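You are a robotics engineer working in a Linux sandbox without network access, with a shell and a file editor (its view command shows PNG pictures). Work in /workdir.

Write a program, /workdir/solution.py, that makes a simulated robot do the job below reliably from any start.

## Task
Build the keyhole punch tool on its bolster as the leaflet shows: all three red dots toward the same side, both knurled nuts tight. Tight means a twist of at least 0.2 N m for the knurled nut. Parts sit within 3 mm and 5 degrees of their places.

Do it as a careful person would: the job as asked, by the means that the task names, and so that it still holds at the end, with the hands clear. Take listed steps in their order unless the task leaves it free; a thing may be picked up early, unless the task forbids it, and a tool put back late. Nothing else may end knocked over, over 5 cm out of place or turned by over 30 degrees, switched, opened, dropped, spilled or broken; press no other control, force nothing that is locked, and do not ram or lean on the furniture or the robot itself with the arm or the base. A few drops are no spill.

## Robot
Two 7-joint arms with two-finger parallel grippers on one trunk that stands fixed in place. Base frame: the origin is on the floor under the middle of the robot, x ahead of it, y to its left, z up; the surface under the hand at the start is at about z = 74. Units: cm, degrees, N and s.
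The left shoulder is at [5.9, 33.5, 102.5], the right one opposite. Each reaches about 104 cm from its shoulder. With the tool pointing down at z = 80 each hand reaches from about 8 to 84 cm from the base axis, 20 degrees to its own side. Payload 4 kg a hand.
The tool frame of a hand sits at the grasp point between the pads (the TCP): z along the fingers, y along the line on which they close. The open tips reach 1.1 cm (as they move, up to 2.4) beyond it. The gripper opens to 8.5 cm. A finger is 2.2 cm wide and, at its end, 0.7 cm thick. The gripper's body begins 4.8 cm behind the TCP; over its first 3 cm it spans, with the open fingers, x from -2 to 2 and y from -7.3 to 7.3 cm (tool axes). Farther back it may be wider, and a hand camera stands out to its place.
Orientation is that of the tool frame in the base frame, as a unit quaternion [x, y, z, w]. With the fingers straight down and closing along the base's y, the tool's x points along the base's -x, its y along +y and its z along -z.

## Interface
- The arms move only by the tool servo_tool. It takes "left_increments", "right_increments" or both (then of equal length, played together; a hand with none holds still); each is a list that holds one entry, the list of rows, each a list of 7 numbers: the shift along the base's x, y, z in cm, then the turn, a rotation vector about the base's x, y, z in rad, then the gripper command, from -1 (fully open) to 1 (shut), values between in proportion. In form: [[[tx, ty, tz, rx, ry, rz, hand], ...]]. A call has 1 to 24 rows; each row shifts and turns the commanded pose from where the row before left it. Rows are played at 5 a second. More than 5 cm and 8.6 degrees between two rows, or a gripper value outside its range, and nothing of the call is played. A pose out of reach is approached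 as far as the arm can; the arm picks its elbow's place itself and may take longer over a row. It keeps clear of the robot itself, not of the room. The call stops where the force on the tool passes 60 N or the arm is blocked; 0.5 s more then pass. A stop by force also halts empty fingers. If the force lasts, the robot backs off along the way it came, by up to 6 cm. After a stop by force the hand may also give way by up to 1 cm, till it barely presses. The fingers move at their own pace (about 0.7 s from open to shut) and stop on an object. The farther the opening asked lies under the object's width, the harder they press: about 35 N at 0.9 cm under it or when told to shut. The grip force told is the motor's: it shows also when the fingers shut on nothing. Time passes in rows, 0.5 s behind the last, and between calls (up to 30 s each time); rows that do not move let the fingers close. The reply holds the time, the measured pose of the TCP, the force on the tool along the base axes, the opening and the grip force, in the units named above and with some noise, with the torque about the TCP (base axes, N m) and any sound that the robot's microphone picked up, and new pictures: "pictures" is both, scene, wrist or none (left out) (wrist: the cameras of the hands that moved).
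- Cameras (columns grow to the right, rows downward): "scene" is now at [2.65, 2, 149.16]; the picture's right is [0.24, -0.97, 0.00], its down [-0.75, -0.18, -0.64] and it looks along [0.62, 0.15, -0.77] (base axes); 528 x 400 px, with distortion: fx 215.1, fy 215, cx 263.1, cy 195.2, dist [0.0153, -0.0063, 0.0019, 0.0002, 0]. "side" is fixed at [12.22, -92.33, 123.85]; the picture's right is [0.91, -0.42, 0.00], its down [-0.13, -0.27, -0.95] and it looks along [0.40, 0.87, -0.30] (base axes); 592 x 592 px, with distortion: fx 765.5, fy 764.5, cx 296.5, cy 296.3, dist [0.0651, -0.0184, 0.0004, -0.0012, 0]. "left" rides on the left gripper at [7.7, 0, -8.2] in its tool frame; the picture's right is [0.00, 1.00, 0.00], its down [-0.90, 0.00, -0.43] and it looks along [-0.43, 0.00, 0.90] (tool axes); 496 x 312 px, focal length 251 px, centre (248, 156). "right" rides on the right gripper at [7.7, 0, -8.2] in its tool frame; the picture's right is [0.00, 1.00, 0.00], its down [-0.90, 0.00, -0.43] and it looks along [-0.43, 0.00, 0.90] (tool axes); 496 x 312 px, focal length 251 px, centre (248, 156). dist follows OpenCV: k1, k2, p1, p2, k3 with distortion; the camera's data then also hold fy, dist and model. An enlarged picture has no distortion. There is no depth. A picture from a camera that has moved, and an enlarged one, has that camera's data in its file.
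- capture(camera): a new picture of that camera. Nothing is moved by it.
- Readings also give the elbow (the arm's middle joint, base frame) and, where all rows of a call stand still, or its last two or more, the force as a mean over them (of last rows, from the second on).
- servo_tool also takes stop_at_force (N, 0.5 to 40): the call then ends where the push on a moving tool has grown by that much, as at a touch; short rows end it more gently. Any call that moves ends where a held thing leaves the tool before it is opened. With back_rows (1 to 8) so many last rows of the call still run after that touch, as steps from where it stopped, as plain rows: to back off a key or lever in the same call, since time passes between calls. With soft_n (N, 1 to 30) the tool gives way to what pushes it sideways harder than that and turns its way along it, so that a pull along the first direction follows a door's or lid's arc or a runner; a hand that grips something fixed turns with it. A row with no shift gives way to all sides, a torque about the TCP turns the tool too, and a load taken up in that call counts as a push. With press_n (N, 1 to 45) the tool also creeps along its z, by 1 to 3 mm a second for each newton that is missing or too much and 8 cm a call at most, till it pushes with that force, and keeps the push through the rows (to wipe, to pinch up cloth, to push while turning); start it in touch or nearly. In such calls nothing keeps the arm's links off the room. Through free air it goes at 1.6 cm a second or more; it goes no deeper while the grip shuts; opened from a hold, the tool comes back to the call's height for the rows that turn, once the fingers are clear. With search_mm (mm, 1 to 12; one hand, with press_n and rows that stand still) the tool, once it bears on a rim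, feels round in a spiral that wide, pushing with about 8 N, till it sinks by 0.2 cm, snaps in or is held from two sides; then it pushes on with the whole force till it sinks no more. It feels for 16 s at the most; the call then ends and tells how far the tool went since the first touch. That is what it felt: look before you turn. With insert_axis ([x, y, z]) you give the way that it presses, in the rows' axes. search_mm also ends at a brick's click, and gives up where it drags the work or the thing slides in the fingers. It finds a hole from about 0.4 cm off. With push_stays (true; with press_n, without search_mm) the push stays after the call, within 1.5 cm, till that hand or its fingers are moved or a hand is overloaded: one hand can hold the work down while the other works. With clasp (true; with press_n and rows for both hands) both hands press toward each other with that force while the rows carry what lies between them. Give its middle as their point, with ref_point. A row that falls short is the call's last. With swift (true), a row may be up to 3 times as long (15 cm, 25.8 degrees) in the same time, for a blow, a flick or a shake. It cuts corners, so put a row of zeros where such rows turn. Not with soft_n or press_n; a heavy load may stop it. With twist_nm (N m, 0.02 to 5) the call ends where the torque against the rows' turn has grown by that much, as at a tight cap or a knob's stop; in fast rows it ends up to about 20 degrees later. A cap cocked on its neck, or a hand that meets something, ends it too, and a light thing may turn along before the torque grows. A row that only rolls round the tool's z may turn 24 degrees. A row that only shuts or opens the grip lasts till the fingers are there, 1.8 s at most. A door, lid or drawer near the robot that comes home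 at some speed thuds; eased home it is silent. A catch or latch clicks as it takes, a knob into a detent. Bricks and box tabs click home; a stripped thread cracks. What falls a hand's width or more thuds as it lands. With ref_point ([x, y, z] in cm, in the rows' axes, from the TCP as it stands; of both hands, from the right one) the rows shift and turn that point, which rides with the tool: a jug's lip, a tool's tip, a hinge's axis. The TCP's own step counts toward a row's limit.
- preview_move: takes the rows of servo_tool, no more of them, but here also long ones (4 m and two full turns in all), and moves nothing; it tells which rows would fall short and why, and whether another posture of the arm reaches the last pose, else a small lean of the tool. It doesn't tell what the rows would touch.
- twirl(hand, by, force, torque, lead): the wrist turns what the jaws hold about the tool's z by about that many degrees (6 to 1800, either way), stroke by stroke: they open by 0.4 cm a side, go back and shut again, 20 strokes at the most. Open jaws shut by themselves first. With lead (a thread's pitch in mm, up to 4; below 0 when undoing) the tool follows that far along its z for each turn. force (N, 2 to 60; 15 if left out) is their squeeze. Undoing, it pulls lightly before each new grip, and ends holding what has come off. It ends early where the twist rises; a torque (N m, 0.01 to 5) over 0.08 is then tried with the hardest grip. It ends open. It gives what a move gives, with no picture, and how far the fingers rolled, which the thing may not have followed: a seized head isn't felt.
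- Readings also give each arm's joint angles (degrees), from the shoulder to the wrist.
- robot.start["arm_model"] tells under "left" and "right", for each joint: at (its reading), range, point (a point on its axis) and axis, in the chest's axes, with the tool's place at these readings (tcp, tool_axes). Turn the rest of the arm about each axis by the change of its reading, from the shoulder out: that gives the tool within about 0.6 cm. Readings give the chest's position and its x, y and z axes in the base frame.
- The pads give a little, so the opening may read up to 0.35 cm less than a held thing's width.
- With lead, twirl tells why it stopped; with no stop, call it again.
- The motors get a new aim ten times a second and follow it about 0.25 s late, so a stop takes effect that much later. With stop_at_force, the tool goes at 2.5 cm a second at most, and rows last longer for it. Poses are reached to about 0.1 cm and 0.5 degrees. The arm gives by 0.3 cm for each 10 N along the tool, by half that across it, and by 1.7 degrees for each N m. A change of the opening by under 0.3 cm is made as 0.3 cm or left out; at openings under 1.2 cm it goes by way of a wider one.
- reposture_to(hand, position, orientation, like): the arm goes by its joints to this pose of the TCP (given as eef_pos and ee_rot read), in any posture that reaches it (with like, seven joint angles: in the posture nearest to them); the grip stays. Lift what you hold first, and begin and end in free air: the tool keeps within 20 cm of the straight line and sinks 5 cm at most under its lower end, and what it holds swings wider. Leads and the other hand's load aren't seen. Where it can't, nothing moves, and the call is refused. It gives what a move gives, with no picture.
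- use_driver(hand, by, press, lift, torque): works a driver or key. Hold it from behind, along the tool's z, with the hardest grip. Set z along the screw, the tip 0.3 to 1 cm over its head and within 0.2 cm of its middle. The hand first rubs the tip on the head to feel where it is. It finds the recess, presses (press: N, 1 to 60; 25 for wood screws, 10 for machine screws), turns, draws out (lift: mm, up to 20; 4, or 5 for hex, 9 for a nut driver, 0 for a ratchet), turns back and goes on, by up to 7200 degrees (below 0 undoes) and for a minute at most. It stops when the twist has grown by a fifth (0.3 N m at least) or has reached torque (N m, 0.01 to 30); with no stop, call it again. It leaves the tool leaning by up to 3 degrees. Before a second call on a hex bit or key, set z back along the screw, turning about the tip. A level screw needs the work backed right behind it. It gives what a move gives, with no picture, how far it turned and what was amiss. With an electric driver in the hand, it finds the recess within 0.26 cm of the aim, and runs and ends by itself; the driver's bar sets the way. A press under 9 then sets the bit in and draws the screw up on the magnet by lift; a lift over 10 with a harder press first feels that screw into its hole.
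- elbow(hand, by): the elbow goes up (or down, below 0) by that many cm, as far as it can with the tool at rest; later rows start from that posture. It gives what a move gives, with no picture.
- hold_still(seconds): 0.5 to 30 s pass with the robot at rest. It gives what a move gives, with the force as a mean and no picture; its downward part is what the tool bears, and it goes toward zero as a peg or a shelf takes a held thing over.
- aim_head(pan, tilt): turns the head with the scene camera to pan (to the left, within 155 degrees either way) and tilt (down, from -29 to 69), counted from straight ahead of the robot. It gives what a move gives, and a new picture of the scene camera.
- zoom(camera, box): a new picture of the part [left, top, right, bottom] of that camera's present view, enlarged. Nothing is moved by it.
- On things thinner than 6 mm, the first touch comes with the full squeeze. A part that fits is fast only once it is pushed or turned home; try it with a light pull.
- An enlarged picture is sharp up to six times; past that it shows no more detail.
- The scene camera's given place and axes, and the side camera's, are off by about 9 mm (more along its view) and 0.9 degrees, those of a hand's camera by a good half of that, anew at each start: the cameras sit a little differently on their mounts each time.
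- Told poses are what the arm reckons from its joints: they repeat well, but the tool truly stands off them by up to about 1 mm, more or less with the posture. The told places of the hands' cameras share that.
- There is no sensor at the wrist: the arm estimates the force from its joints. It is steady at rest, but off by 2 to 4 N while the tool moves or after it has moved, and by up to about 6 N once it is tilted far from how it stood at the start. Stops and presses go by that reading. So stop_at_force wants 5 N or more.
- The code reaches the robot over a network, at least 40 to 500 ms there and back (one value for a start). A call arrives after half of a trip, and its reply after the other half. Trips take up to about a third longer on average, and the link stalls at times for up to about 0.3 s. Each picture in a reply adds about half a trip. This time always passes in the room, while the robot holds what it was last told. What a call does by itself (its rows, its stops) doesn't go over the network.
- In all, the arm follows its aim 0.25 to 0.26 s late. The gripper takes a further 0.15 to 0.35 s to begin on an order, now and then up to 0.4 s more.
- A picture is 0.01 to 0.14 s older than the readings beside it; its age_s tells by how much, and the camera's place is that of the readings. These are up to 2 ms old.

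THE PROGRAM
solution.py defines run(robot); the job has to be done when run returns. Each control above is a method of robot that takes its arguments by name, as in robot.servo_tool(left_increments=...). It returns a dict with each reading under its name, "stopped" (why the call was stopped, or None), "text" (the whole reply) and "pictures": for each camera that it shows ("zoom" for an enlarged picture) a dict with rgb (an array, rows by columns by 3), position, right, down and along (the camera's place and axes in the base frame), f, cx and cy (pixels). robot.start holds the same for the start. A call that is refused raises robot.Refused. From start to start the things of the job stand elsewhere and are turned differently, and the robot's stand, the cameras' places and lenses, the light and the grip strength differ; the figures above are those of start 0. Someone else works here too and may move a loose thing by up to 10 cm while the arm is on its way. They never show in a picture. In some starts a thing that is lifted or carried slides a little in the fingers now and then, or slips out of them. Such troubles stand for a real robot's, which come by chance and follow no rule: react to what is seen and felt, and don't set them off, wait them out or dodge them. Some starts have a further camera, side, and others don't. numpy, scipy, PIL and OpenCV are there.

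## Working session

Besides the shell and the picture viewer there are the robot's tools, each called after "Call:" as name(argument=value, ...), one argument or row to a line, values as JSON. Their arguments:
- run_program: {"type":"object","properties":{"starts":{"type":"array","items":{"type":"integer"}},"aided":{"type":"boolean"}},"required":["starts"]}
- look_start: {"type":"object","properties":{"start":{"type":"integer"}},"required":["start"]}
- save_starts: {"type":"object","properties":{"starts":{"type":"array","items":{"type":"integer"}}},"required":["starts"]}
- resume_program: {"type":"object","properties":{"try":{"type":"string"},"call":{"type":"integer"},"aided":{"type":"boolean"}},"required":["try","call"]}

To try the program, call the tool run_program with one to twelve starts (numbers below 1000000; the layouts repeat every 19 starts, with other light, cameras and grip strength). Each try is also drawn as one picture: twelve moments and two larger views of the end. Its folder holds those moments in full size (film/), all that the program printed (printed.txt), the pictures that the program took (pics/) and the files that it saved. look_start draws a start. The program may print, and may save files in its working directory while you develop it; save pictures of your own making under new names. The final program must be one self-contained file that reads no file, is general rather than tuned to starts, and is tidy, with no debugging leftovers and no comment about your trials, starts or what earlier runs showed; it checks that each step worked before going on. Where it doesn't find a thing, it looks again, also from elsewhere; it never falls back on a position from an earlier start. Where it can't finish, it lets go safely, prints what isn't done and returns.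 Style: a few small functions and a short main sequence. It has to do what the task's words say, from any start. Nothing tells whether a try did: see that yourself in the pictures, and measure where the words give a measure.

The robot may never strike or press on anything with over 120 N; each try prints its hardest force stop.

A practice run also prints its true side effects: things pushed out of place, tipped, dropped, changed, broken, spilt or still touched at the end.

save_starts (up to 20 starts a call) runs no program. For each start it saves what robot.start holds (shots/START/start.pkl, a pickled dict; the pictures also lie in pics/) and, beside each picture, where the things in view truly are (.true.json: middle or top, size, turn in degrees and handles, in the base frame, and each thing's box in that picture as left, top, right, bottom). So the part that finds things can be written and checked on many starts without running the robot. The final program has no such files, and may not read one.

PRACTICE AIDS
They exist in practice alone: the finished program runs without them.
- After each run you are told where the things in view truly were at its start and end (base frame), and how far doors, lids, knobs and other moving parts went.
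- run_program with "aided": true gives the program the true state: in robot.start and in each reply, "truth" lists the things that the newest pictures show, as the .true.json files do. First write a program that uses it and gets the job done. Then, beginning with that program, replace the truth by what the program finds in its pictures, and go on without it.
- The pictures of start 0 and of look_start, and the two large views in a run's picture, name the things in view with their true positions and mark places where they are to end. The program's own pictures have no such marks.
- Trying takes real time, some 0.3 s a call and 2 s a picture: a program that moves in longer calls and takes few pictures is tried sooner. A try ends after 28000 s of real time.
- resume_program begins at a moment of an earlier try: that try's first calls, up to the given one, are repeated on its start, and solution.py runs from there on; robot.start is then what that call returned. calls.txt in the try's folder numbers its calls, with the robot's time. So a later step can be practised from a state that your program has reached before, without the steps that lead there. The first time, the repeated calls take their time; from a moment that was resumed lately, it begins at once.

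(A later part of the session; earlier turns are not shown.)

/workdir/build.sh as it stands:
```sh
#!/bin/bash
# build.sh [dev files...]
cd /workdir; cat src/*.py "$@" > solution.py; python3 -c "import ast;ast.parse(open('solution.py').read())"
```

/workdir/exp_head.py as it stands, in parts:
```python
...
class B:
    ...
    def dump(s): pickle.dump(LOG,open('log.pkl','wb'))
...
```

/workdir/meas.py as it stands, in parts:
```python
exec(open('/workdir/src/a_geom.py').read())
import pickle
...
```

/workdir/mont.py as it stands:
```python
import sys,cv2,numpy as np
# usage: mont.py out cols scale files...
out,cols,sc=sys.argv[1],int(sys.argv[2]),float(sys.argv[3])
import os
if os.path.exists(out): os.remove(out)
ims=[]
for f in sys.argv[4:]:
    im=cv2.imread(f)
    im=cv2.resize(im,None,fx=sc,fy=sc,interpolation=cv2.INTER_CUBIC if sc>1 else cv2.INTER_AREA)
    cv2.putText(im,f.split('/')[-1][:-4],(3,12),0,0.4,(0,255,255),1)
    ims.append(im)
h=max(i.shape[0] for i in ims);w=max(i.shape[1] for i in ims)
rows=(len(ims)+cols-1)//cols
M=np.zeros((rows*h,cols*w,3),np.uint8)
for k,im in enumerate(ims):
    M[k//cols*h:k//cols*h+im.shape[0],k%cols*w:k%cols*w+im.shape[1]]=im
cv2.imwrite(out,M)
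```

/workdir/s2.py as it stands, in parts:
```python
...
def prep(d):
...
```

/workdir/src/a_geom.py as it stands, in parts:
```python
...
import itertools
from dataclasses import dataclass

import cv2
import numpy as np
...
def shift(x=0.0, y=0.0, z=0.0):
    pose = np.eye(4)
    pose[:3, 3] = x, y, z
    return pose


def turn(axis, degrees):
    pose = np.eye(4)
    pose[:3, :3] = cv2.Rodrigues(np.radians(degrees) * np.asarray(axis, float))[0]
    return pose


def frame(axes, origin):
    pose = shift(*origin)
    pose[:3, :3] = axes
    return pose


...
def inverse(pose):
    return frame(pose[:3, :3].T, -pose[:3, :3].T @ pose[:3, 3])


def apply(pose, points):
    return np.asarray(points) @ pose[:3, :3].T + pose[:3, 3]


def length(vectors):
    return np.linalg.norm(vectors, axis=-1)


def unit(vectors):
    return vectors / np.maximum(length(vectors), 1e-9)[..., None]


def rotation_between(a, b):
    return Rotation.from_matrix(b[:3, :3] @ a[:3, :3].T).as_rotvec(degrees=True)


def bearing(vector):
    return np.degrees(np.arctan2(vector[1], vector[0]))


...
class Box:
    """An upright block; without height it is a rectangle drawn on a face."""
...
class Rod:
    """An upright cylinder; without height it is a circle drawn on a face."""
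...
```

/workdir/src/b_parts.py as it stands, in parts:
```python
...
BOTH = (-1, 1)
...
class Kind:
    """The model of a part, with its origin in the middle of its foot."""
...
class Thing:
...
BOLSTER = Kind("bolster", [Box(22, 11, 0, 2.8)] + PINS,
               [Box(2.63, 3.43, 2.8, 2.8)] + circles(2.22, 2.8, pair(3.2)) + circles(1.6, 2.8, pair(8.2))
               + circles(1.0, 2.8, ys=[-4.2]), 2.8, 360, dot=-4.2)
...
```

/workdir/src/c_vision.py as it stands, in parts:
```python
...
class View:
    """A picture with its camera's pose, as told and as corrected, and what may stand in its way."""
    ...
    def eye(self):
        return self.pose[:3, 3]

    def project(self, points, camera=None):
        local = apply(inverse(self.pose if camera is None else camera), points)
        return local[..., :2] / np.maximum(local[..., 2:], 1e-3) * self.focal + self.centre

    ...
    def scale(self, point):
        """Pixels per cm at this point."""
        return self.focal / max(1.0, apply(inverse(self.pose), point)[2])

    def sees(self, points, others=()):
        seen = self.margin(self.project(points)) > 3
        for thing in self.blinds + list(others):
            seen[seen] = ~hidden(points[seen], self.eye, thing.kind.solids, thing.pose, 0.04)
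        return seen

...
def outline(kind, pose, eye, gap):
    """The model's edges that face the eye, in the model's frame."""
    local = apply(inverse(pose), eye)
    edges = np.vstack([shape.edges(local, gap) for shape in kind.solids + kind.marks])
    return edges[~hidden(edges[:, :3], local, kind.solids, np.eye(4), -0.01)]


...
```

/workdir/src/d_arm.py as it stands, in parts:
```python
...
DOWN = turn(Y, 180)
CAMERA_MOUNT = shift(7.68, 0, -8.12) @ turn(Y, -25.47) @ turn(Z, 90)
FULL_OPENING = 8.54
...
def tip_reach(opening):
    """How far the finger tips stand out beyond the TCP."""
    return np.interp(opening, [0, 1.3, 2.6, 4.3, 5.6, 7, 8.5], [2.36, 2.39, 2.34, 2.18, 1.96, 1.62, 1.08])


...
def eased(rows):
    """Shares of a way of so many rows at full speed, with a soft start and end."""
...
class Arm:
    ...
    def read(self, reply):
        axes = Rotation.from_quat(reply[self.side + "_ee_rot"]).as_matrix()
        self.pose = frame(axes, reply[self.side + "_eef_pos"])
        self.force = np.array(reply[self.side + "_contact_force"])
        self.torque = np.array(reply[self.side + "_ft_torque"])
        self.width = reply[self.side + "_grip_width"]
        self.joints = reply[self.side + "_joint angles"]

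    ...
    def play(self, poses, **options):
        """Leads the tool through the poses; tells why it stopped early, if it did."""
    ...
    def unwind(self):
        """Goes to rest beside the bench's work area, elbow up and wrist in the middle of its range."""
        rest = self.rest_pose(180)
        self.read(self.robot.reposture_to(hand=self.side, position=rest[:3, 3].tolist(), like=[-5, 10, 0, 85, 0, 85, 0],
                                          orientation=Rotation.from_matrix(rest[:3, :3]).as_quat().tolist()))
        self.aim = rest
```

```bash
cd /workdir; cat src/c_vision.py src/d_arm.py; cat lib.py s2.py s3.py dev/survey_only.py
```

```text
# ---------------------------------------------------------------- seeing


def slopes(image, blur):
    smooth = cv2.GaussianBlur(image, (0, 0), blur)
    return cv2.Sobel(smooth, cv2.CV_32F, 1, 0, scale=1 / 8), cv2.Sobel(smooth, cv2.CV_32F, 0, 1, scale=1 / 8)


def sample(image, pixels):
    return cv2.remap(image, pixels.astype(np.float32), None, cv2.INTER_LINEAR, borderMode=cv2.BORDER_REPLICATE)


class View:
    """A picture with its camera's pose, as told and as corrected, and what may stand in its way."""

    def __init__(self, picture, told, error, blinds=()):
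        self.told, self.pose, self.blinds = told, told @ error, list(blinds)
        self.focal, self.centre = picture["f"], np.array([picture["cx"], picture["cy"]]) - 0.5
        self.lab = cv2.cvtColor(picture["rgb"].astype(np.float32) / 255, cv2.COLOR_RGB2Lab) * np.float32([1, 1.5, 1.5])
        self.size = np.array(self.lab.shape[1::-1])
        self.slopes = slopes(self.lab, 0.9)
        self.grain = max(0.12, np.percentile(np.hypot(*map(length, self.slopes)), 30))

    @property
    def eye(self):
        return self.pose[:3, 3]

    def project(self, points, camera=None):
        local = apply(inverse(self.pose if camera is None else camera), points)
        return local[..., :2] / np.maximum(local[..., 2:], 1e-3) * self.focal + self.centre

    def margin(self, pixels):
        return np.minimum(pixels, self.size - 1 - pixels).min(-1)

    def scale(self, point):
        """Pixels per cm at this point."""
        return self.focal / max(1.0, apply(inverse(self.pose), point)[2])

    def sees(self, points, others=()):
        seen = self.margin(self.project(points)) > 3
        for thing in self.blinds + list(others):
            seen[seen] = ~hidden(points[seen], self.eye, thing.kind.solids, thing.pose, 0.04)
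        return seen

    def colours(self, points):
        return sample(self.lab, self.project(points)[None])[0] / (1, 1.5, 1.5)


def outline(kind, pose, eye, gap):
    """The model's edges that face the eye, in the model's frame."""
    local = apply(inverse(pose), eye)
    edges = np.vstack([shape.edges(local, gap) for shape in kind.solids + kind.marks])
    return edges[~hidden(edges[:, :3], local, kind.solids, np.eye(4), -0.01)]


def edge_map(views, centre, cells, cell):
    """The edges seen on a level plane, as complex numbers at twice their normal's angle."""
    steps = (np.arange(cells) - cells // 2) * cell
    grid = centre + np.stack([*np.meshgrid(steps, steps), np.zeros((cells, cells))], -1)
    edges, best = np.zeros((cells, cells), np.complex64), np.full((cells, cells), 2.0)
    for view in views:
        pixels = view.project(grid)
        margin = view.margin(pixels)
        if not (margin > best).any():
            continue
        span = max(1.0, view.scale(centre) * cell)
        gx, gy = slopes(sample(cv2.GaussianBlur(view.lab, (0, 0), 0.4 * span), pixels), 0.9)
        slope = gx + 1j * gy
        value = (slope ** 2).sum(-1) / ((abs(slope) ** 2).sum(-1) + (2.5 * view.grain) ** 2)
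        edges[margin > best] = value[margin > best]
        best = np.maximum(best, margin)
    return edges


def scan(views, kind, pose, radius, turns, cell, count=1):
    """The likeliest poses of a part that is shifted by up to radius and turned by up to turns from pose."""
    eye = views[0].eye
    middle = apply(pose, kind.height / 2 * Z)
    level = apply(pose, kind.face * Z)[2] if pose[2, 2] > 0.9 else apply(pose, kind.hull)[:, 2].max() - 0.4
    centre = np.array([*middle[:2], level])
    band = 1.5 * cell * (eye[2] - level) / radius
    cells = cv2.getOptimalDFTSize(int(2 * (radius + kind.radius + min(band, kind.height) + 0.5) / cell)
                                  + int((pose[2, 2] < 0.9) * kind.height / cell))
    spectrum = fft.fft2(edge_map(views, centre, cells, cell))
    period = kind.period if abs(pose[2, 2]) > 0.9 else 360
    turns = min(turns, period / 2)
    extent = length((apply(pose, kind.hull) - centre)[:, :2]).max()
    half = int(np.radians(turns) * extent / cell / 2 + 0.5)
    poses = [shift(*centre) @ turn(Z, angle) @ shift(*-centre) @ pose
             for angle in np.arange(-half, half + 1) * turns / (half + 0.5)]
    best, which = np.full((cells, cells), -1.0, np.float32), np.zeros((cells, cells), int)
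    for index, turned in enumerate(poses):
        edges = outline(kind, turned, eye, cell)
        edges = edges[abs(apply(turned, edges[:, :3])[:, 2] - level) < band]
        rays = apply(turned, [edges[:, :3], edges[:, :3] + 0.01 * edges[:, 3:]]) - eye
        spots, ahead = ((eye + rays * (level - eye[2]) / rays[..., 2:] - centre) / cell) @ [1, 1j, 0]
        stencil = np.zeros((cells, cells), np.complex64)
        np.add.at(stencil, (np.rint(spots.imag).astype(int) % cells, np.rint(spots.real).astype(int) % cells),
                  -np.exp(2j * np.angle(ahead - spots)) / max(1, len(spots)))
        match = fft.ifft2(spectrum * fft.fft2(stencil).conj()).real
        which[match > best] = index
        best = np.maximum(best, match)
    rows, columns = np.nonzero(best == ndimage.maximum_filter(best, 7))
    offsets = (np.stack([columns, rows], 1) - cells // 2) * cell
    order = [i for i in np.argsort(-best[rows, columns]) if abs(offsets[i]).max() <= radius]
    return [shift(*offsets[i]) @ poses[which[rows[i], columns[i]]] for i in order[:count]]


class Trace:
    """The edges of a picture that lie within reach (pixels) of each visible point of a model's outline."""

    def __init__(self, view, camera, kind, pose, others, reach):
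        self.view = view
        pose = view.pose @ inverse(camera) @ pose
        edges = outline(kind, pose, view.eye, max(3 / view.scale(pose[:3, 3]), kind.radius / 50))
        edges = edges[view.sees(apply(pose, edges[:, :3]), others)]
        self.points = edges[:, :3]
        self.pixels = view.project(apply(pose, self.points))
        along = unit(view.project(apply(pose, self.points + 0.01 * edges[:, 3:])) - self.pixels)
        self.normals = along[:, ::-1] * (1, -1)
        steps = np.arange(-reach - 1.0, reach + 2.0)
        strength = np.zeros((len(edges), len(steps)))
        if len(edges):
            gx, gy = (sample(g, self.pixels[:, None] + steps[:, None] * self.normals[:, None]) for g in view.slopes)
            across, lengthwise = (length(gx * d[:, :1, None] + gy * d[:, 1:, None]) for d in (self.normals, along))
            strength = np.sqrt(np.maximum(across ** 2 - 2 * lengthwise ** 2, 0)) / view.grain
        a, b, c = strength[:, :-2], strength[:, 1:-1], strength[:, 2:]
        self.offsets = steps[1:-1] + np.clip(0.5 * (a - c) / np.minimum(a - 2 * b + c, -1e-6), -0.5, 0.5)
        self.strength = b * ((b >= a) & (b > c))

    def moved(self, camera, pose):
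        return ((self.view.project(apply(pose, self.points), camera) - self.pixels) * self.normals).sum(1)


def fit(sights, spread, reaches=(6, 3), others=()):
    """Finds the step, expected within spread, for which the models of sights(step) lie best on the pictures.

    sights gives (view, camera pose, kind, pose) for each. Also returns the share of the edges that were found.
    """
    spread = np.asarray(spread, float)
    step, found = np.zeros(len(spread)), 0.0
    for reach in reaches:
        traces = [Trace(*sight, others, reach) for sight in sights(step)]
        offsets, strength = (np.vstack([getattr(t, name) for t in traces]) for name in ("offsets", "strength"))
        if len(offsets) < 12:
            return step, 0.0
        effect = np.array([np.concatenate([t.moved(s[1], s[3]) for t, s in zip(traces, sights(step + probe))])
                           for probe in 1e-4 * np.eye(len(step))]).T / 1e-4
        change, rows = np.zeros(len(step)), np.arange(len(offsets))
        trust = strength ** 2 / (strength ** 2 + 6)
        for slack in np.geomspace(0.8 * reach, 1.2, 8):
            closeness = 1 / (1 + ((offsets - (effect @ change)[:, None]) / slack) ** 2)
            chosen = rows, np.argmax(trust * strength ** 0.3 * closeness, 1)
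            weight = (trust * closeness ** 2)[chosen] / 1.5 ** 2
            normal = effect.T @ (effect * weight[:, None]) + np.diag(spread ** -2)
            change = np.linalg.solve(normal, effect.T @ (weight * offsets[chosen]) - step / spread ** 2)
        step = step + change
        found = (trust * closeness)[chosen].mean()
    return step, found


def refine(views, kind, pose, spread, reaches=(6, 3), others=(), pivot=None):
    """Fits one part's pose. spread gives the likely shifts and turns in the frame pivot."""
    pivot = shift(*pose[:3, 3]) if pivot is None else pivot
    rest = inverse(pivot) @ pose
    step, found = fit(lambda s: [(v, v.pose, kind, pivot @ nudge(s) @ rest) for v in views], spread, reaches, others)
    return pivot @ nudge(step) @ rest, found


def colour_at(views, points, others=()):
    """The typical colour (L, a, b) of those points that are in sight, or None."""
    shown = [(view, points[view.sees(points, others)]) for view in views]
    colours = [view.colours(seen) for view, seen in shown if len(seen)]
    return np.median(np.vstack(colours), 0) if colours else None


def redness(views, kind, pose, others=()):
    """How much redder the place of the part's dot is than the place opposite; 0 if they are out of sight."""
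    spot = np.array([[0, 0, 0], [0.1, 0, 0], [-0.1, 0, 0], [0, 0.1, 0], [0, -0.1, 0]])
    here, there = (colour_at(views, apply(pose, spot + (0, y, kind.face)), others) for y in (kind.dot, -kind.dot))
    return (0 if here is None else here[1]) - (0 if there is None else there[1])


def colour_fits(views, kind, pose, others):
    hull = apply(pose, kind.hull)
    top = hull[abs(hull[:, 2] - apply(pose, kind.face * Z)[2]) < 0.4] if pose[2, 2] > 0.9 else hull
    colour = colour_at(views, top + 0.3 * (top.mean(0) - top), others)
    low, high = {"grey": (-15, 7.5), "brass": (14, 99), "blue": (-99, -8), "wood": (6, 99)}[kind.colour]
    return colour is not None and low < colour[2] < high


def search(views, kind, rests, radius, others, count=1):
    """The best matches, as (pose, share of edges found), for a part within radius of any of the poses rests."""
    cell = max(np.clip(0.08 * np.sqrt(kind.radius), 0.1, 0.3), 0.9 / views[0].scale(rests[0][:3, 3]))
    slender = kind.height > 4 * kind.radius
    starts = []
    for rest in rests:
        if slender and rest[2, 2] > 0.9 and radius > 4:
            offsets = np.linspace(3.5 - radius, radius - 3.5, int(np.ceil(radius / 3.5)))
            for patch in (shift(x, y) @ rest for x in offsets for y in offsets):
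                near = [v for v in views if v.margin(v.project(apply(patch, kind.face * Z))) > -25]
                starts += scan(near, kind, patch, 3.6, 180, cell, 3) if near else []
        else:
            starts += scan(views, kind, rest, radius, 180, cell, 3 * count + int(radius / kind.radius))
    if kind.dot:
        starts += [pose @ turn(Z, 180) for pose in starts]
    found = [refine(views, kind, pose, [1, 1, 0.2, 0.5, 0.5, 5], (5, 3), others)
             for pose in starts if colour_fits(views, kind, pose, others)]
    if kind.dot:
        found = [(pose, share * np.interp(redness(views, kind, pose, others), [-10, 12], [0.4, 1]))
                 if pose[2, 2] > 0.9 else (pose, share) for pose, share in found]
    best = []
    for pose, share in sorted(found, key=lambda item: -item[1]):
        middle = apply(pose, kind.hull.mean(0))
        if all(gap_to(middle, kind.solids, other) > 0.5 for other, _ in best):
            best.append((pose, share))
    return best[:count]


# ---------------------------------------------------------------- arms

DOWN = turn(Y, 180)
CAMERA_MOUNT = shift(7.68, 0, -8.12) @ turn(Y, -25.47) @ turn(Z, 90)
FULL_OPENING = 8.54
WRIST_BACK = 31.0
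ARM_REACH = 72.0


class Trouble(Exception):
    """A step did not work out."""


def tip_reach(opening):
    """How far the finger tips stand out beyond the TCP."""
    return np.interp(opening, [0, 1.3, 2.6, 4.3, 5.6, 7, 8.5], [2.36, 2.39, 2.34, 2.18, 1.96, 1.62, 1.08])


def wrist_of(pose):
    return pose[:3, 3] - WRIST_BACK * pose[:3, 2]


def lean_and_yaw(pose):
    """Splits a tool pose into its lean from the plumb line, as a rotation vector, and its turn about it."""
    axis = np.cross(-Z, pose[:3, 2])
    lean = unit(axis) * np.degrees(np.arctan2(length(axis), -pose[2, 2]))
    return lean, bearing(-(turn(lean, -1) @ pose)[:3, 0])


def eased(rows):
    """Shares of a way of so many rows at full speed, with a soft start and end."""
    count = int(np.ceil(rows)) + 2
    speed = np.minimum(1, np.minimum(np.arange(count) + 1, np.arange(count)[::-1] + 0.5) / 2.5)
    if speed.sum() < rows:
        return eased(rows + 1)
    return np.cumsum(speed) / speed.sum()


class Arm:
    def __init__(self, robot, side):
        self.robot, self.side = robot, side
        self.shoulder = np.add(robot.start["chest position"], robot.start["arm_model"][side]["point"][1])
        self.camera_error = np.eye(4)
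        self.read(robot.start)
        self.aim, self.opening = self.pose, FULL_OPENING

    def read(self, reply):
        axes = Rotation.from_quat(reply[self.side + "_ee_rot"]).as_matrix()
        self.pose = frame(axes, reply[self.side + "_eef_pos"])
        self.force = np.array(reply[self.side + "_contact_force"])
        self.torque = np.array(reply[self.side + "_ft_torque"])
        self.width = reply[self.side + "_grip_width"]
        self.joints = reply[self.side + "_joint angles"]

    def roll(self, pose):
        """The wrist's turn for this pose; it cannot pass through 0 or 360."""
        return (lean_and_yaw(pose)[1] - bearing(wrist_of(pose) - self.shoulder)) % 360

    def play(self, poses, **options):
        """Leads the tool through the poses; tells why it stopped early, if it did."""
        grip = float(np.clip(1 - 2 * self.opening / FULL_OPENING, -1, 1))
        for first in range(0, len(poses), 24):
            way = [self.aim] + poses[first:first + 24]
            rows = [[*(b - a)[:3, 3].tolist(), *np.radians(rotation_between(a, b)).tolist(), grip]
                    for a, b in zip(way, way[1:])]
            reply = self.robot.servo_tool(**{self.side + "_increments": [rows]}, **options)
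            self.read(reply)
            self.aim = way[-1]
            if reply["stopped"] or "out of reach" in reply["text"]:
                self.aim = self.pose
                return reply["stopped"] or "out of reach"
        return None

    def sweep(self, start, goal):
        """Poses from start to goal: the wrist goes straight and rolls the way round that its joint allows."""
        a, b = (np.r_[wrist_of(p)[:2], p[2, 3], lean_and_yaw(p)[0], self.roll(p)] for p in (start, goal))
        swing = wrapped(bearing(b[:3] - self.shoulder) - bearing(a[:3] - self.shoulder))
        angle = abs(b[6] - a[6] + swing) + 0.5 * abs(swing) + length(b[3:6] - a[3:6])
        poses = []
        for share in eased(max(length((goal - start)[:3, 3]) / 4, angle / 8)):
            now = a + share * (b - a)
            pose = turn(now[3:6], 1) @ turn(Z, now[6] + bearing(now[:3] - self.shoulder)) @ DOWN
            poses.append(shift(*(now[:2] + WRIST_BACK * pose[:2, 2]), now[2]) @ pose)
        return poses

    def rest_pose(self, roll):
        out = np.sign(self.shoulder[1]) * 5
        return shift(*self.shoulder[:2], BENCH + 37) @ turn(Z, out) @ shift(38) @ turn(Z, roll) @ DOWN

    def unwind(self):
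        """Goes to rest beside the bench's work area, elbow up and wrist in the middle of its range."""
        rest = self.rest_pose(180)
        self.read(self.robot.reposture_to(hand=self.side, position=rest[:3, 3].tolist(), like=[-5, 10, 0, 85, 0, 85, 0],
                                          orientation=Rotation.from_matrix(rest[:3, :3]).as_quat().tolist()))
        self.aim = rest

import glob,pickle,json,time,sys,os
for _f in sorted(glob.glob('/workdir/src/*.py')): exec(compile(open(_f).read(),_f,'exec'))
np.set_printoptions(precision=2,suppress=True,linewidth=180)
def told(p):
    A=np.array([p['right'],p['down'],p['along']]).T; u,_,v=np.linalg.svd(A); return frame(u@v,p['position'])
def pic(path):
    p=json.load(open(path[:-4]+'.json')); p['rgb']=cv2.imread(path)[...,::-1].copy(); return p
def rgb(v): return (np.clip(cv2.cvtColor(v.lab/np.float32([1,1.5,1.5]),cv2.COLOR_Lab2BGR),0,1)*255).astype(np.uint8)
def draw(v,items,k=2,others=()):
    im=cv2.resize(rgb(v),None,fx=k,fy=k)
    for kind,pose in items:
        P=apply(pose,outline(kind,pose,v.eye,3/v.scale(pose[:3,3]))[:,:3]); P=P[v.sees(P,others)]
        for a in v.project(P): cv2.circle(im,tuple(np.round((a+.5)*k-.5).astype(int).tolist()),0 if k<2 else 1,(0,255,0),-1)
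    return im
from lib import *
K={k.name:k for k in(KEY_DIE,ROUND_DIE,GUIDE,PILLAR,STRIPPER,SPRING,PUNCH_PLATE,KEY_PUNCH,ROUND_PUNCH,SHANK_PLATE,NUT)}
def truth(s):
    T=json.load(open(f'shots/{s%19}/pics/000_scene.true.json'))['things']
    return [Thing(K[t['name']],shift(*t['centre'][:2],t['foot_top_z'][0])@turn(Z,t['yaw'])) for t in T]
def prep(d):
    s=int(d.split('start')[1]); S=pickle.load(open(d+'/survey.pkl','rb')); V=[View(p,told(p),np.eye(4)) for p in S['pics'][1:]]
    TT=truth(s); big=[t for t in TT if t.kind in(STRIPPER,PUNCH_PLATE,SHANK_PLATE)]
    kd=[t for t in TT if t.kind is KEY_DIE][0]; big.append(Thing(TRAY,kd.pose@shift(-2.9,7.2,-2.8)))
    seen=[refine(V,t.kind,scan(V,t.kind,t.pose,5,4,.2)[0],[1,1,1.5,1,1,5],(8,5,3))[0] for t in big]
    from scipy.optimize import least_squares
    v=V[1]
    r=least_squares(lambda x:np.r_[np.concatenate([(v.project(apply(t.pose,t.kind.hull[::20]),v.told@nudge(x))-v.project(apply(p,t.kind.hull[::20]))).ravel() for t,p in zip(big,seen)]),x],np.zeros(6))
    for v in V: v.pose=v.told@nudge(r.x)
    b=Thing(BOLSTER,refine(V,BOLSTER,scan(V,BOLSTER,shift(58,0,BENCH)@turn(Z,-90),25,10,.25)[0],[1,1,.1,.1,.1,5])[0])
    return s,V,TT,big+[b],r.x
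if __name__=='__main__':
  crops=[]
  for d in sorted(glob.glob('runs/00[67]*')):
    s,V,TT,big,err=prep(d)
    grey=np.median(np.vstack([v.colours(apply(big[-1].pose,[[x,y,2.8] for x in(-7,-3,3,7) for y in(-4.5,4.5)])) for v in V if v.margin(v.project(big[-1].place))>20]),0)
    out=f'{s} err{err} grey{grey}'
    for t in TT:
        if t.kind in(ROUND_PUNCH,KEY_PUNCH):
            top=apply(t.pose,5*Z); v=max(V,key=lambda v:v.margin(v.project(top))); u=v.project(apply(t.pose,3*Z))
            crops.append(cv2.resize(cv2.getRectSubPix(rgb(v),(64,80),tuple(map(float,u))),None,fx=2,fy=2))
            if t.kind is ROUND_PUNCH: out+=f' {v.colours(top[None])[0].round()}/{np.median(v.colours(top+[[1.5,0,0],[0,1.5,0],[0,-1.5,0]]),0).round()}'
    print(out)
  cv2.imwrite('pics/m.png',np.vstack([np.hstack(crops[i:i+15]) for i in range(0,45,15)]))
from s2 import *
for d in sorted(glob.glob('runs/00[67]*')):
    s,V,TT,big,err=prep(d); t0=time.time(); out=f'{s}:'
    bol=big[-1]
    lf=shift(25,-8,0)@shift(*bol.place)@turn(Z,-90)@turn(X,LEAFLET_SLOPE)
    known=[bol]
    for kind,n in[(TRAY,1),(PILLAR,2),(SPRING,2),(KEY_DIE,1),(NUT,2),(ROUND_DIE,2),(PUNCH_PLATE,1),(STRIPPER,1),(SHANK_PLATE,1),(GUIDE,2),(KEY_PUNCH,1),(ROUND_PUNCH,2)]:
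        ontray=kind in(PILLAR,SPRING,KEY_DIE,NUT,ROUND_DIE)
        rest=shift(*known[1].place)@shift(0,0,.3 if kind is PILLAR else 2.8) if ontray else shift(58,0,BENCH)
        R=search(V,kind,[rest],11 if ontray else 60,known,n+1)
        tr=[t for t in TT+big if t.kind is kind]
        out+=f' {kind.name.split()[0][:2]}{kind.name.split()[-1][:3]}['+' '.join(f'{sc:.2f}'[1:]+('' if min(length((p[:3,3]-t.place)[:2]) for t in tr)<.6 else 'x') for p,sc in R)+']'
        known+=[Thing(kind,p) for p,_ in R[:n]]
    print(out,round(time.time()-t0),flush=True)
import pickle
def run(robot):
    out=[]
    for s in('left','right'):
        a=Arm(robot,s); r0=a.roll(a.aim); j0=a.joints
        st=a.unwind(); out.append((s,round(r0),j0[6],st,a.joints))
    r=robot.aim_head(pan=0,tilt=50); p=r['pictures']['scene']; pics=[p]; truth=r.get('truth')
    for x,y in itertools.product((42,80),(-40,0,40)):
        q=np.array([x,y,75])-p['position']; d=q@p['along']; u=p['cx']+p['f']*(q@p['right'])/d; v=p['cy']+p['f']*(q@p['down'])/d
        hw=25*p['f']/d
        pics.append(robot.zoom(camera='scene',box=[u-hw,v-hw*.757,u+hw,v+hw*.757])['pictures']['zoom'])
    pickle.dump(dict(pics=pics,truth=truth,out=out),open('survey.pkl','wb'))
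```

View /workdir/start0/pics/000_scene.png

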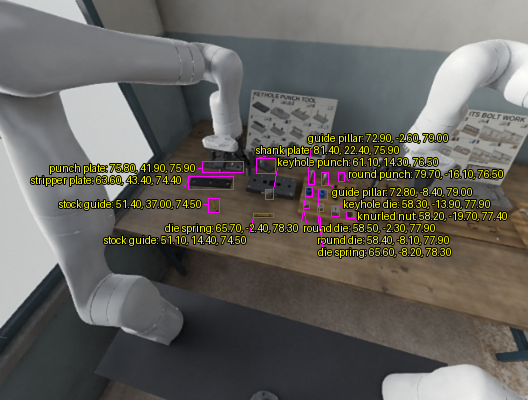

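```bash
cd /workdir; head -c 2500 all_truth.txt; ls runs/005_start16 runs/005_start16/pics | head -60; cat t2.py | head -60
```

```text
== 0 [49.05, 23.55, 100.6] [49.16, -23.25, 104.31] [-0.0, 0.01, 102.48] [13.6, 50.3] ['scene', 'right', 'left', 'side']
   die spring [65.6, -8.2, 78.3] [2.8, 2.8, 3.0] -91.0 0 [76.8, 79.8] 
   die spring [65.7, -2.4, 78.3] [2.8, 2.8, 3.0] -91.0 0 [76.8, 79.8] 
   guide pillar [72.8, -8.4, 79.0] [1.6, 1.6, 9.4] -91.0 0 [74.3, 83.7] 
   guide pillar [72.9, -2.6, 79.0] [1.6, 1.6, 9.4] -91.0 0 [74.3, 83.7] 
   keyhole die [58.3, -13.9, 77.9] [2.6, 3.4, 2.2] -91.0 0 [76.8, 79.0] 
   keyhole punch [61.1, 14.3, 76.5] [2.0, 2.8, 5.0] -141.0 0 [74.0, 79.0] 
   knurled nut [58.2, -19.7, 77.4] [2.5, 2.5, 1.3] -91.0 0 [76.8, 78.1] 
   punch plate [75.8, 41.9, 75.9] [20.0, 4.4, 3.9] -86.0 0 [74.0, 77.9] 
   round die [58.4, -8.1, 77.9] [2.2, 2.2, 2.2] -91.0 0 [76.8, 79.0] 
   round die [58.5, -2.3, 77.9] [2.2, 2.2, 2.2] -91.0 0 [76.8, 79.0] 
   round punch [79.7, -16.1, 76.5] [1.5, 1.5, 5.0] -83.0 0 [74.0, 79.0] 
   round punch [85.5, 11.2, 76.5] [1.5, 1.5, 5.0] -31.0 0 [74.0, 79.0] 
   shank plate [81.4, 22.4, 75.9] [12.8, 4.4, 3.8] -113.0 0 [74.0, 77.8] 
   stock guide [51.1, 14.4, 74.5] [1.2, 8.0, 1.1] 11.0 0 [74.0, 75.1] 
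   stock guide [51.4, 37.0, 74.5] [1.2, 8.0, 1.1] 137.0 0 [74.0, 75.1] 
   stripper plate [63.6, 43.4, 74.4] [20.0, 5.2, 0.8] -82.0 0 [74.0, 74.8] 
== 1 [52.29, 14.79, 102.42] [41.74, -19.3, 107.48] [-0.0, 0.01, 102.49] [2.8, 54.3] ['scene', 'right', 'left', 'side']
   die spring [66.5, -19.4, 78.3] [2.8, 2.8, 3.0] -90.0 0 [76.8, 79.8] 
   die spring [66.5, -13.6, 78.3] [2.8, 2.8, 3.0] -90.0 0 [76.8, 79.8] 
   guide pillar [73.7, -19.4, 79.0] [1.6, 1.6, 9.4] -90.0 0 [74.3, 83.7] 
   guide pillar [73.7, -13.6, 79.0] [1.6, 1.6, 9.4] -90.0 0 [74.3, 83.7] 
   keyhole die [59.3, -25.2, 77.9] [2.6, 3.4, 2.2] -90.0 0 [76.8, 79.0] 
   keyhole punch [48.0, -28.7, 76.5] [2.0, 2.8, 5.0] 175.0 0 [74.0, 79.0] 
   knurled nut [59.3, -31.0, 77.4] [2.5, 2.5, 1.3] -90.0 0 [76.8, 78.1] 
   punch plate [60.5, 29.5, 75.9] [20.0, 4.4, 3.9] -78.0 0 [74.0, 77.9] 
   round die [59.3, -19.4, 77.9] [2.2, 2.2, 2.2] -90.0 0 [76.8, 79.0] 
   round die [59.3, -13.6, 77.9] [2.2, 2.2, 2.2] -90.0 0 [76.8, 79.0] 
   round punch [52.6, -12.7, 76.5] [1.5, 1.5, 5.0] 153.0 0 [74.0, 79.0] 
   round punch [86.5, -30.7, 76.5] [1.5, 1.5, 5.0] 90.0 0 [74.0, 79.0] 
   shank plate [71.4, 25.0, 75.9] [12.8, 4.4, 3.8] 69.0 0 [74.0, 77.8] 
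   stock guide [48.8, -3.2, 74.5] [1.2, 8.0, 1.1] -82.0 0 [74.0, 75.1] 
   stock guide [77.6, 5.5, 74.5] [1.2, 8.0, 1.1] 92.0 0 [74.0, 75.1] 
   stripper plruns/005_start16:
b0.png
b1.png
b2.png
b3.png
b4.png
b5.png
b6.png
b7.png
b8.png
b9.png
bb0.png
bb1.png
bb2.png
calls.txt
film
film.png
gu.png
kd0.png
kd1.png
kp0.png
kp1.png
kp2.png
log.pkl
nu0.png
nu1.png
pi0.png
pics
pin.png
pock.png
pp.png
pp1.png
printed.txt
rd0.png
rd1.png
rp0.png
rp1.png
sh.png
solution.py
sp0.png
sp1.png

runs/005_start16/pics:
000_left.json
000_left.png
000_right.json
000_right.png
000_scene.json
000_scene.png
000_side.json
000_side.png
003_zoom.json
003_zoom.png
006_zoom.json
006_zoom.png
008_zoom.json
008_zoom.png
010_zoom.json
010_zoom.png
013_zoom.json
import pickle,cv2,numpy as np
ims=[]
for s in range(19):
    st=pickle.load(open(f'shots/{s}/start.pkl','rb'))
    im=st['pictures']['scene']['rgb'][60:280,90:500].copy()
    cv2.putText(im,str(s),(5,20),0,0.7,(255,255,0),2)
    ims.append(im)
ims.append(np.zeros_like(ims[0]))
M=np.vstack([np.hstack(ims[i:i+4]) for i in range(0,20,4)])
cv2.imwrite('pics/scenes.png',M[...,::-1])
```

```bash
cd /workdir/runs/005_start16; python3 ../../mont.py ../../pics/m.png 3 0.9 b0.png b3.png bb0.png kd0.png kp0.png rp0.png nu0.png pock.png pp.png; cat solution.py | head -80
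```

```text
import numpy as np, cv2, time, pickle
from scipy.spatial.transform import Rotation as Rot
LOG=[]
def down(yaw,tilt=0):
    return Rot.from_euler('z',yaw,degrees=True)*Rot.from_quat([0,1,0,0])*Rot.from_euler('y',tilt,degrees=True)
class B:
    def __init__(s,robot): s.robot=robot; s.r=robot.start
    def call(s,name,**k):
        r=getattr(s.robot,name)(**k)
        if 'left_eef_pos' in r or 'right_eef_pos' in r: s.r={**s.r,**r}
        return r
    def pose(s,h): return np.array(s.r[h+'_eef_pos']),Rot.from_quat(s.r[h+'_ee_rot'])
    def move(s,h,p,R,g=-1,step=4.,**k):
        p0,R0=s.pose(h); d=np.array(p)-p0; w=(R*R0.inv()).as_rotvec()
        n=int(max(1,np.ceil(np.linalg.norm(d)/step),np.ceil(np.degrees(np.linalg.norm(w))/8)))
        rows=[[*map(float,d/n),*map(float,w/n),g]]*n
        for i in range(0,n,24):
            r=s.call('servo_tool',**{h+'_increments':[rows[i:i+24]]},**k)
        p1,R1=s.pose(h)
        if np.linalg.norm(p1-p)>.3: print("short",p,p1)
        return r
    def shot(s,name,cam,box=None):
        r=s.call('zoom',camera=cam,box=box) if box else s.call('capture',camera=cam)
        p=r['pictures']['zoom' if box else cam]
        LOG.append(dict(name=name,cam=cam,pic=p,read={k:v for k,v in s.r.items() if k not in('pictures','text')},truth=r.get('truth')))
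        cv2.imwrite(name+'.png',p['rgb'][...,::-1])
        return r
    def dump(s): pickle.dump(LOG,open('log.pkl','wb'))
def view(P,yaw,tilt,d):
    R=down(yaw,tilt)
    return np.array(P)-R.apply(np.array([7.7,0,-8.2])+d*np.array([-0.4308,0,0.9024])),R
def box(z): return [248-248/z,156-156/z,248+248/z,156+156/z]
def run(robot):
    b=B(robot)
    h='left'
    b.move('right',[35,-50,100],down(-50))
    C=[57.7,7.6,77]
    def go(P,yaw,tilt,d):
        p,R=view(P,yaw,tilt,d); b.move(h,p,R)
    for i,(yaw,tilt,d) in enumerate([(10,0,26),(50,-10,24),(90,0,24),(135,10,26),(180,25.5,24),(180,25.5,34),(180,45,24),(225,10,26),(270,0,24),(270,25,24)]):
        go(C,yaw,tilt,d); b.shot(f'b{i}',h,box(2))
        if i==4:
            for k,bx in enumerate([[124,125,207,187],[206,125,290,187],[289,125,372,187]]): b.shot(f'bb{k}',h,bx)
    b.call('elbow',hand=h,by=20)
    for n,P,yaw,tilt,d,z in [('pin',[57.7,12.8,77],270,-25,20,4),('pock',[57.7,7.6,77],270,-5,20,4),('rp0',[43.4,-3.4,76.5],270,-35,20,4.5),('rp1',[43.4,-3.4,78],270,10,20,6),
        ('rd0',[51.3,-7.4,77.9],270,-30,22,6),('rd1',[51.3,-7.4,79],250,0,22,6),('sp0',[58.5,-7.8,78.3],270,-30,25,6),('pi0',[65.7,-8.1,82],280,-35,25,6),('kd0',[50.7,-19,78],290,-25,25,6),
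        ('nu0',[50.4,-24.8,77.4],290,-30,28,6),('gu',[46.6,10.5,74.6],237,-20,22,4),('sh',[70.7,21.1,76],290,-30,22,4),('pp',[72.1,42.5,76],180,70,22,3),('pp1',[72.1,42.5,76],70,-30,22,3)]:
        p,R=b.pose(h); b.move(h,[p[0],p[1],97],R)
        p,R=view(P,yaw,tilt,d); b.move(h,[p[0],p[1],97],R)
        go(P,yaw,tilt,d); b.shot(n,h,box(z))
    b.move(h,[45,45,100],down(90))
    h='right'
    b.move(h,[45,-25,100],down(-130))
    for n,P,yaw,tilt,d,z in [('kd1',[50.7,-19,79],180,25.5,20,6),('nu1',[50.4,-24.8,78],180,25.5,20,6),('sp1',[58.2,-13.6,79.8],180,25.5,20,6),('kp0',[73.6,-19.6,79],200,25.5,20,6),('kp1',[73.6,-19.6,76.5],327,-35,22,5),('kp2',[73.6,-19.6,76.5],237,80,22,5),('kp3',[73.6,-19.6,76.5],147,85,22,5)]:
        p,R=b.pose(h); b.move(h,[p[0],p[1],97],R)
        p,R=view(P,yaw,tilt,d); p[2]=max(p[2],82); b.move(h,[p[0],p[1],97],R)
        b.move(h,p,R)
        r=b.call('capture',camera=h); c=r['pictures'][h]; q=np.array(P)-c['position']; u=248+c['f']*q@c['right']/(q@c['along']); v=156+c['f']*q@c['down']/(q@c['along'])
        try: b.shot(n,h,[u-248/z,v-156/z,u+248/z,v+156/z])
        except robot.Refused as e: print(n,e)
    b.dump()
```

View /workdir/pics/m.png

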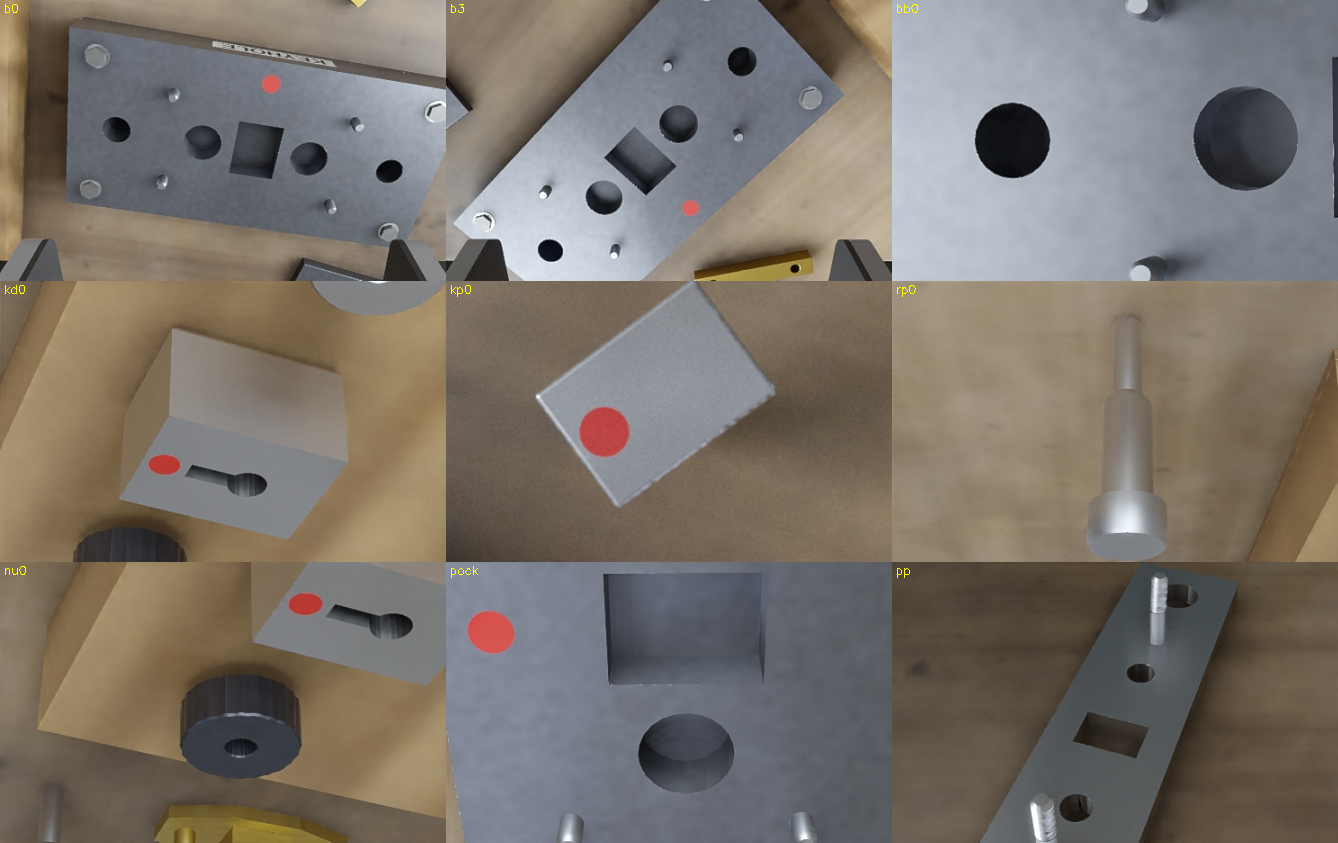

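```bash
cd /workdir; python3 - <<'E'
import re
s=open('src/a_geom.py').read()
s=s.replace("from dataclasses import dataclass\n","from dataclasses import dataclass\nfrom functools import cached_property, lru_cache\n")
open('src/a_geom.py','w').write(s)
s=open('src/b_parts.py').read()
s=s.replace("    @property\n    def height","    @cached_property\n    def height").replace("    @property\n    def hull","    @cached_property\n    def hull").replace("    @property\n    def radius","    @cached_property\n    def radius")
open('src/b_parts.py','w').write(s)
s=open('src/d_arm.py').read()
s=s.replace('''def wrist_of(pose):''','''@lru_cache(maxsize=None)
def gripper(opening):
    """The model of a hand with its camera, in the tool frame."""
    tip = tip_reach(opening)
    fingers = [Box(wide, outer - inner, top, bottom, 0, side * (opening + inner + outer) / 2) for side in BOTH
               for wide, inner, outer, top, bottom in ((2.2, 0, 0.8, tip - 1.7, tip), (2.2, 0, 1.5, tip - 3.8, tip - 1.7),
                                                       (3.9, -0.4, 3.1, -4.8, tip - 3.8))]
    body = [Box(4, 14.6, -7.8, -4.8), Rod(9, -16, -7.8), Rod(9, -31, -23), Box(4.6, 4.6, -12, -8.3, 7.7)]
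    return Kind("hand", fingers + body, [], 0, 360)


def zoom_box(picture_size, pixels):
    """The box, of the picture's shape and within it, that holds the pixels."""
    low, high = np.clip([pixels.min(0), pixels.max(0)], 0, picture_size)
    half = picture_size / 2 * np.clip(((high - low) / picture_size).max(), 1 / 6, 0.98)
    middle = np.clip((low + high) / 2, half + 1, picture_size - half - 1)
    return np.r_[middle - half, middle + half].tolist()


def told_camera(picture):
    axes = np.transpose([picture["right"], picture["down"], picture["along"]])
    return frame(Rotation.from_matrix(axes).as_matrix(), picture["position"])


def wrist_of(pose):''')
s=s.replace("        self.camera_error = np.eye(4)\n","        self.lens = View(robot.start[\"pictures\"][side], np.eye(4), np.eye(4))\n        self.camera_error = np.eye(4)\n")
s=s.replace('''    def sweep(self''','''    def line(self, goal, pace=2.5):
        """Poses on the straight way to a near goal, pace cm apart."""
        way, spin = (goal - self.aim)[:3, 3], rotation_between(self.aim, goal)
        return [frame((turn(spin, share) @ self.aim)[:3, :3], self.aim[:3, 3] + share * way)
                for share in eased(max(length(way) / pace, length(spin) / 8))]

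    def move(self, goal, pace=2.5, **options):
        return self.play(self.line(goal, pace) + [goal] * 2, **options)

    def grip(self, opening):
        self.opening = opening
        self.play([self.aim] * 3)

    def look(self, points, margin=0.5):
        """An enlarged picture of the points from this hand's camera."""
        around = np.vstack([points + margin * way for way in (X, -X, Y, -Y)])
        pixels = self.lens.project(around, self.pose @ CAMERA_MOUNT @ self.camera_error)
        picture = self.robot.zoom(camera=self.side, box=zoom_box(self.lens.size, pixels))["pictures"]["zoom"]
        self.pose = frame((told_camera(picture) @ inverse(CAMERA_MOUNT))[:3, :3], self.pose[:3, 3])
        hand = Thing(gripper(round(self.width, 1)), self.pose)
        return View(picture, self.pose @ CAMERA_MOUNT, self.camera_error, [hand])

    def sweep(self''')
open('src/d_arm.py','w').write(s)
E
cat > dev/log.py <<'E'

# ---- DEV
import pickle,time,re
np.set_printoptions(precision=2,suppress=True,linewidth=200)
LOGF=open('log.txt','w')
def log(*a): print(*a,file=LOGF,flush=True)
class Spy:
    def __init__(s,r): s._r=r; s.start=r.start; s.Refused=r.Refused; s.n=0; s.truth=None; s.last=None
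    def __getattr__(s,name):
        f=getattr(s._r,name)
        def g(**k):
            s.n+=1
            try: r=f(**k)
            except s.Refused as e: log(f'  #{s.n} {name} REFUSED {e}'); raise
            s.last=r
            if r.get('truth'): s.truth=r['truth']
            side=k.get('hand') or ('left' if 'left_increments' in k else 'right' if 'right_increments' in k else None)
            if side and side+'_eef_pos' in r:
                o={a:(np.round(b,2).tolist() if not isinstance(b,str) else b) for a,b in k.items() if 'incre' not in a and a not in('hand','position','orientation','like')}
                extra=' | '.join(l for l in r['text'].split('\n') if l.strip() and not re.match(r'(time|left_|right_|chest|head pan)',l))
                log(f"  #{s.n} t{r['time']:.0f} {name[:5]} {side[0]}{len(k.get(side+'_increments',[[]])[0])} {o or ''} p{r[side+'_eef_pos']} F{r[side+'_contact_force']} T{r[side+'_ft_torque']} w{r[side+'_grip_width']} {extra[:400]}")
            return r
        return g
def rgb(v): return (np.clip(cv2.cvtColor(v.lab/np.float32([1,1.5,1.5]),cv2.COLOR_Lab2BGR),0,1)*255).astype(np.uint8)
def draw(v,items,k=1,others=(),blind=True):
    im=cv2.resize(rgb(v),None,fx=k,fy=k)
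    for kind,pose in items:
        P=apply(pose,outline(kind,pose,v.eye,5/v.scale(pose[:3,3]))[:,:3])
        if blind: P=P[v.sees(P,others)]
        for a in v.project(P):
            if abs(a).max()<5000: cv2.circle(im,tuple(np.round((a+.5)*k-.5).astype(int).tolist()),0 if k<2 else 1,(0,255,0),-1)
    return im
E
cat > dev/e1.py <<'E'
def run(robot):
    robot=Spy(robot)
    A={s:Arm(robot,s) for s in('left','right')}
    for a in A.values(): a.unwind()
    a=A['right']
    for i,(yaw,w) in enumerate([(243,2.5),(153,2.5),(243,5.2)]):
        g=shift(38,-45,106)@turn(Z,yaw)@DOWN
        a.opening=w; a.play(a.sweep(a.aim,g)+[g]*2)
        p=robot.start['pictures']['side']; v=View(p,told_camera(p),np.eye(4))
        p=robot.zoom(camera='side',box=zoom_box(v.size,v.project(apply(g,[[0,0,5],[0,0,-19]]))))['pictures']['zoom']
        pickle.dump((p,a.pose,a.width),open(f'g{i}.pkl','wb'))
    a.opening=FULL_OPENING
    a.unwind()
    B=shift(68.5,14.5,74)@turn(Z,-90)
    D={}
    for s,a in A.items():
        c=B[:3,3].copy(); d=(c-a.shoulder)*(1,1,0); c-=unit(d)*max(0,length(d)-68)
        D[s]=[]
        for roll,z in[(180,90),(110,90),(40,90),(110,98),(180,98),(250,98),(320,90),(250,90),(180,90)]:
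            g=shift(c[0],c[1],z)@turn(Z,roll+bearing(d))@DOWN
            st=a.play(a.sweep(a.aim,g)+[g]*2)
            v=a.look(apply(B,BOLSTER.hull),2)
            log(s,roll,z,st,(a.pose-g)[:3,3],rotation_between(g,a.pose),a.joints)
            D[s].append((robot.last['pictures']['zoom'],a.pose,a.width))
        a.unwind()
    pickle.dump(D,open('cal.pkl','wb'))
E
./build.sh dev/log.py dev/e1.py; python3 - <<'E'
import os; os.chdir('/workdir')
from s2 import *
print(prep('runs/006_start0')[3][-1].pose)
E
```

```text
[[ 0.    1.    0.   68.  ]
 [-1.    0.   -0.   14.53]
 [-0.   -0.    1.   73.98]
 [ 0.    0.    0.    1.  ]]
```

Call:
run_program(
  starts=[0],
  aided=true,
)

```text
start 0: the program ran to its end; ended at 112 s after 47 calls; force stops 0; side effects: none; picture: runs/008_start0/film.png
truly, at the start (base frame, cm): keyhole die middle [58.3, -13.9, 77.9], turned -91.0 degrees; keyhole punch middle [61.1, 14.3, 76.5], turned -141.0 degrees; stripper plate middle [63.6, 43.4, 74.4], turned -82.0 degrees; punch plate middle [75.8, 41.9, 75.9], turned -86.0 degrees; shank plate middle [81.4, 22.4, 75.9], turned -113.0 degrees; guide pillar middle [72.9, -2.6, 79.0], turned -91.0 degrees; round die middle [58.5, -2.3, 77.9], turned -91.0 degrees; stock guide middle [51.4, 37.0, 74.5], turned 137.0 degrees; die spring middle [65.7, -2.4, 78.3], turned -91.0 degrees; round punch middle [79.7, -16.1, 76.5], turned -83.0 degrees; guide pillar middle [72.8, -8.4, 79.0], turned -91.0 degrees; round die middle [58.4, -8.1, 77.9], turned -91.0 degrees; stock guide middle [51.1, 14.4, 74.5], turned 11.0 degrees; die spring middle [65.6, -8.2, 78.3], turned -91.0 degrees; round punch middle [85.5, 11.2, 76.5], turned -31.0 degrees; knurled nut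 middle [58.2, -19.7, 77.4], turned -91.0 degrees
truly, at the end (base frame, cm): keyhole die middle [58.3, -13.9, 77.9], turned -91.0 degrees; keyhole punch middle [61.1, 14.3, 76.5], turned -141.0 degrees; stripper plate middle [63.6, 43.4, 74.4], turned -82.0 degrees; punch plate middle [75.8, 41.9, 75.9], turned -86.0 degrees; shank plate middle [81.4, 22.4, 75.9], turned -113.0 degrees; guide pillar middle [72.9, -2.6, 79.0], turned -91.0 degrees; round die middle [58.5, -2.3, 77.9], turned -91.0 degrees; stock guide middle [51.4, 37.0, 74.5], turned 137.0 degrees; die spring middle [65.7, -2.4, 78.3], turned -91.0 degrees; round punch middle [79.7, -16.1, 76.5], turned -83.0 degrees; guide pillar middle [72.8, -8.4, 79.0], turned -91.0 degrees; round die middle [58.4, -8.1, 77.9], turned -91.0 degrees; stock guide middle [51.1, 14.4, 74.5], turned 11.0 degrees; die spring middle [65.6, -8.2, 78.3], turned -91.0 degrees; round punch middle [85.5, 11.2, 76.5], turned -31.0 degrees; knurled nut middle [58.2, -19.7, 77.4], turned -91.0 degrees
```

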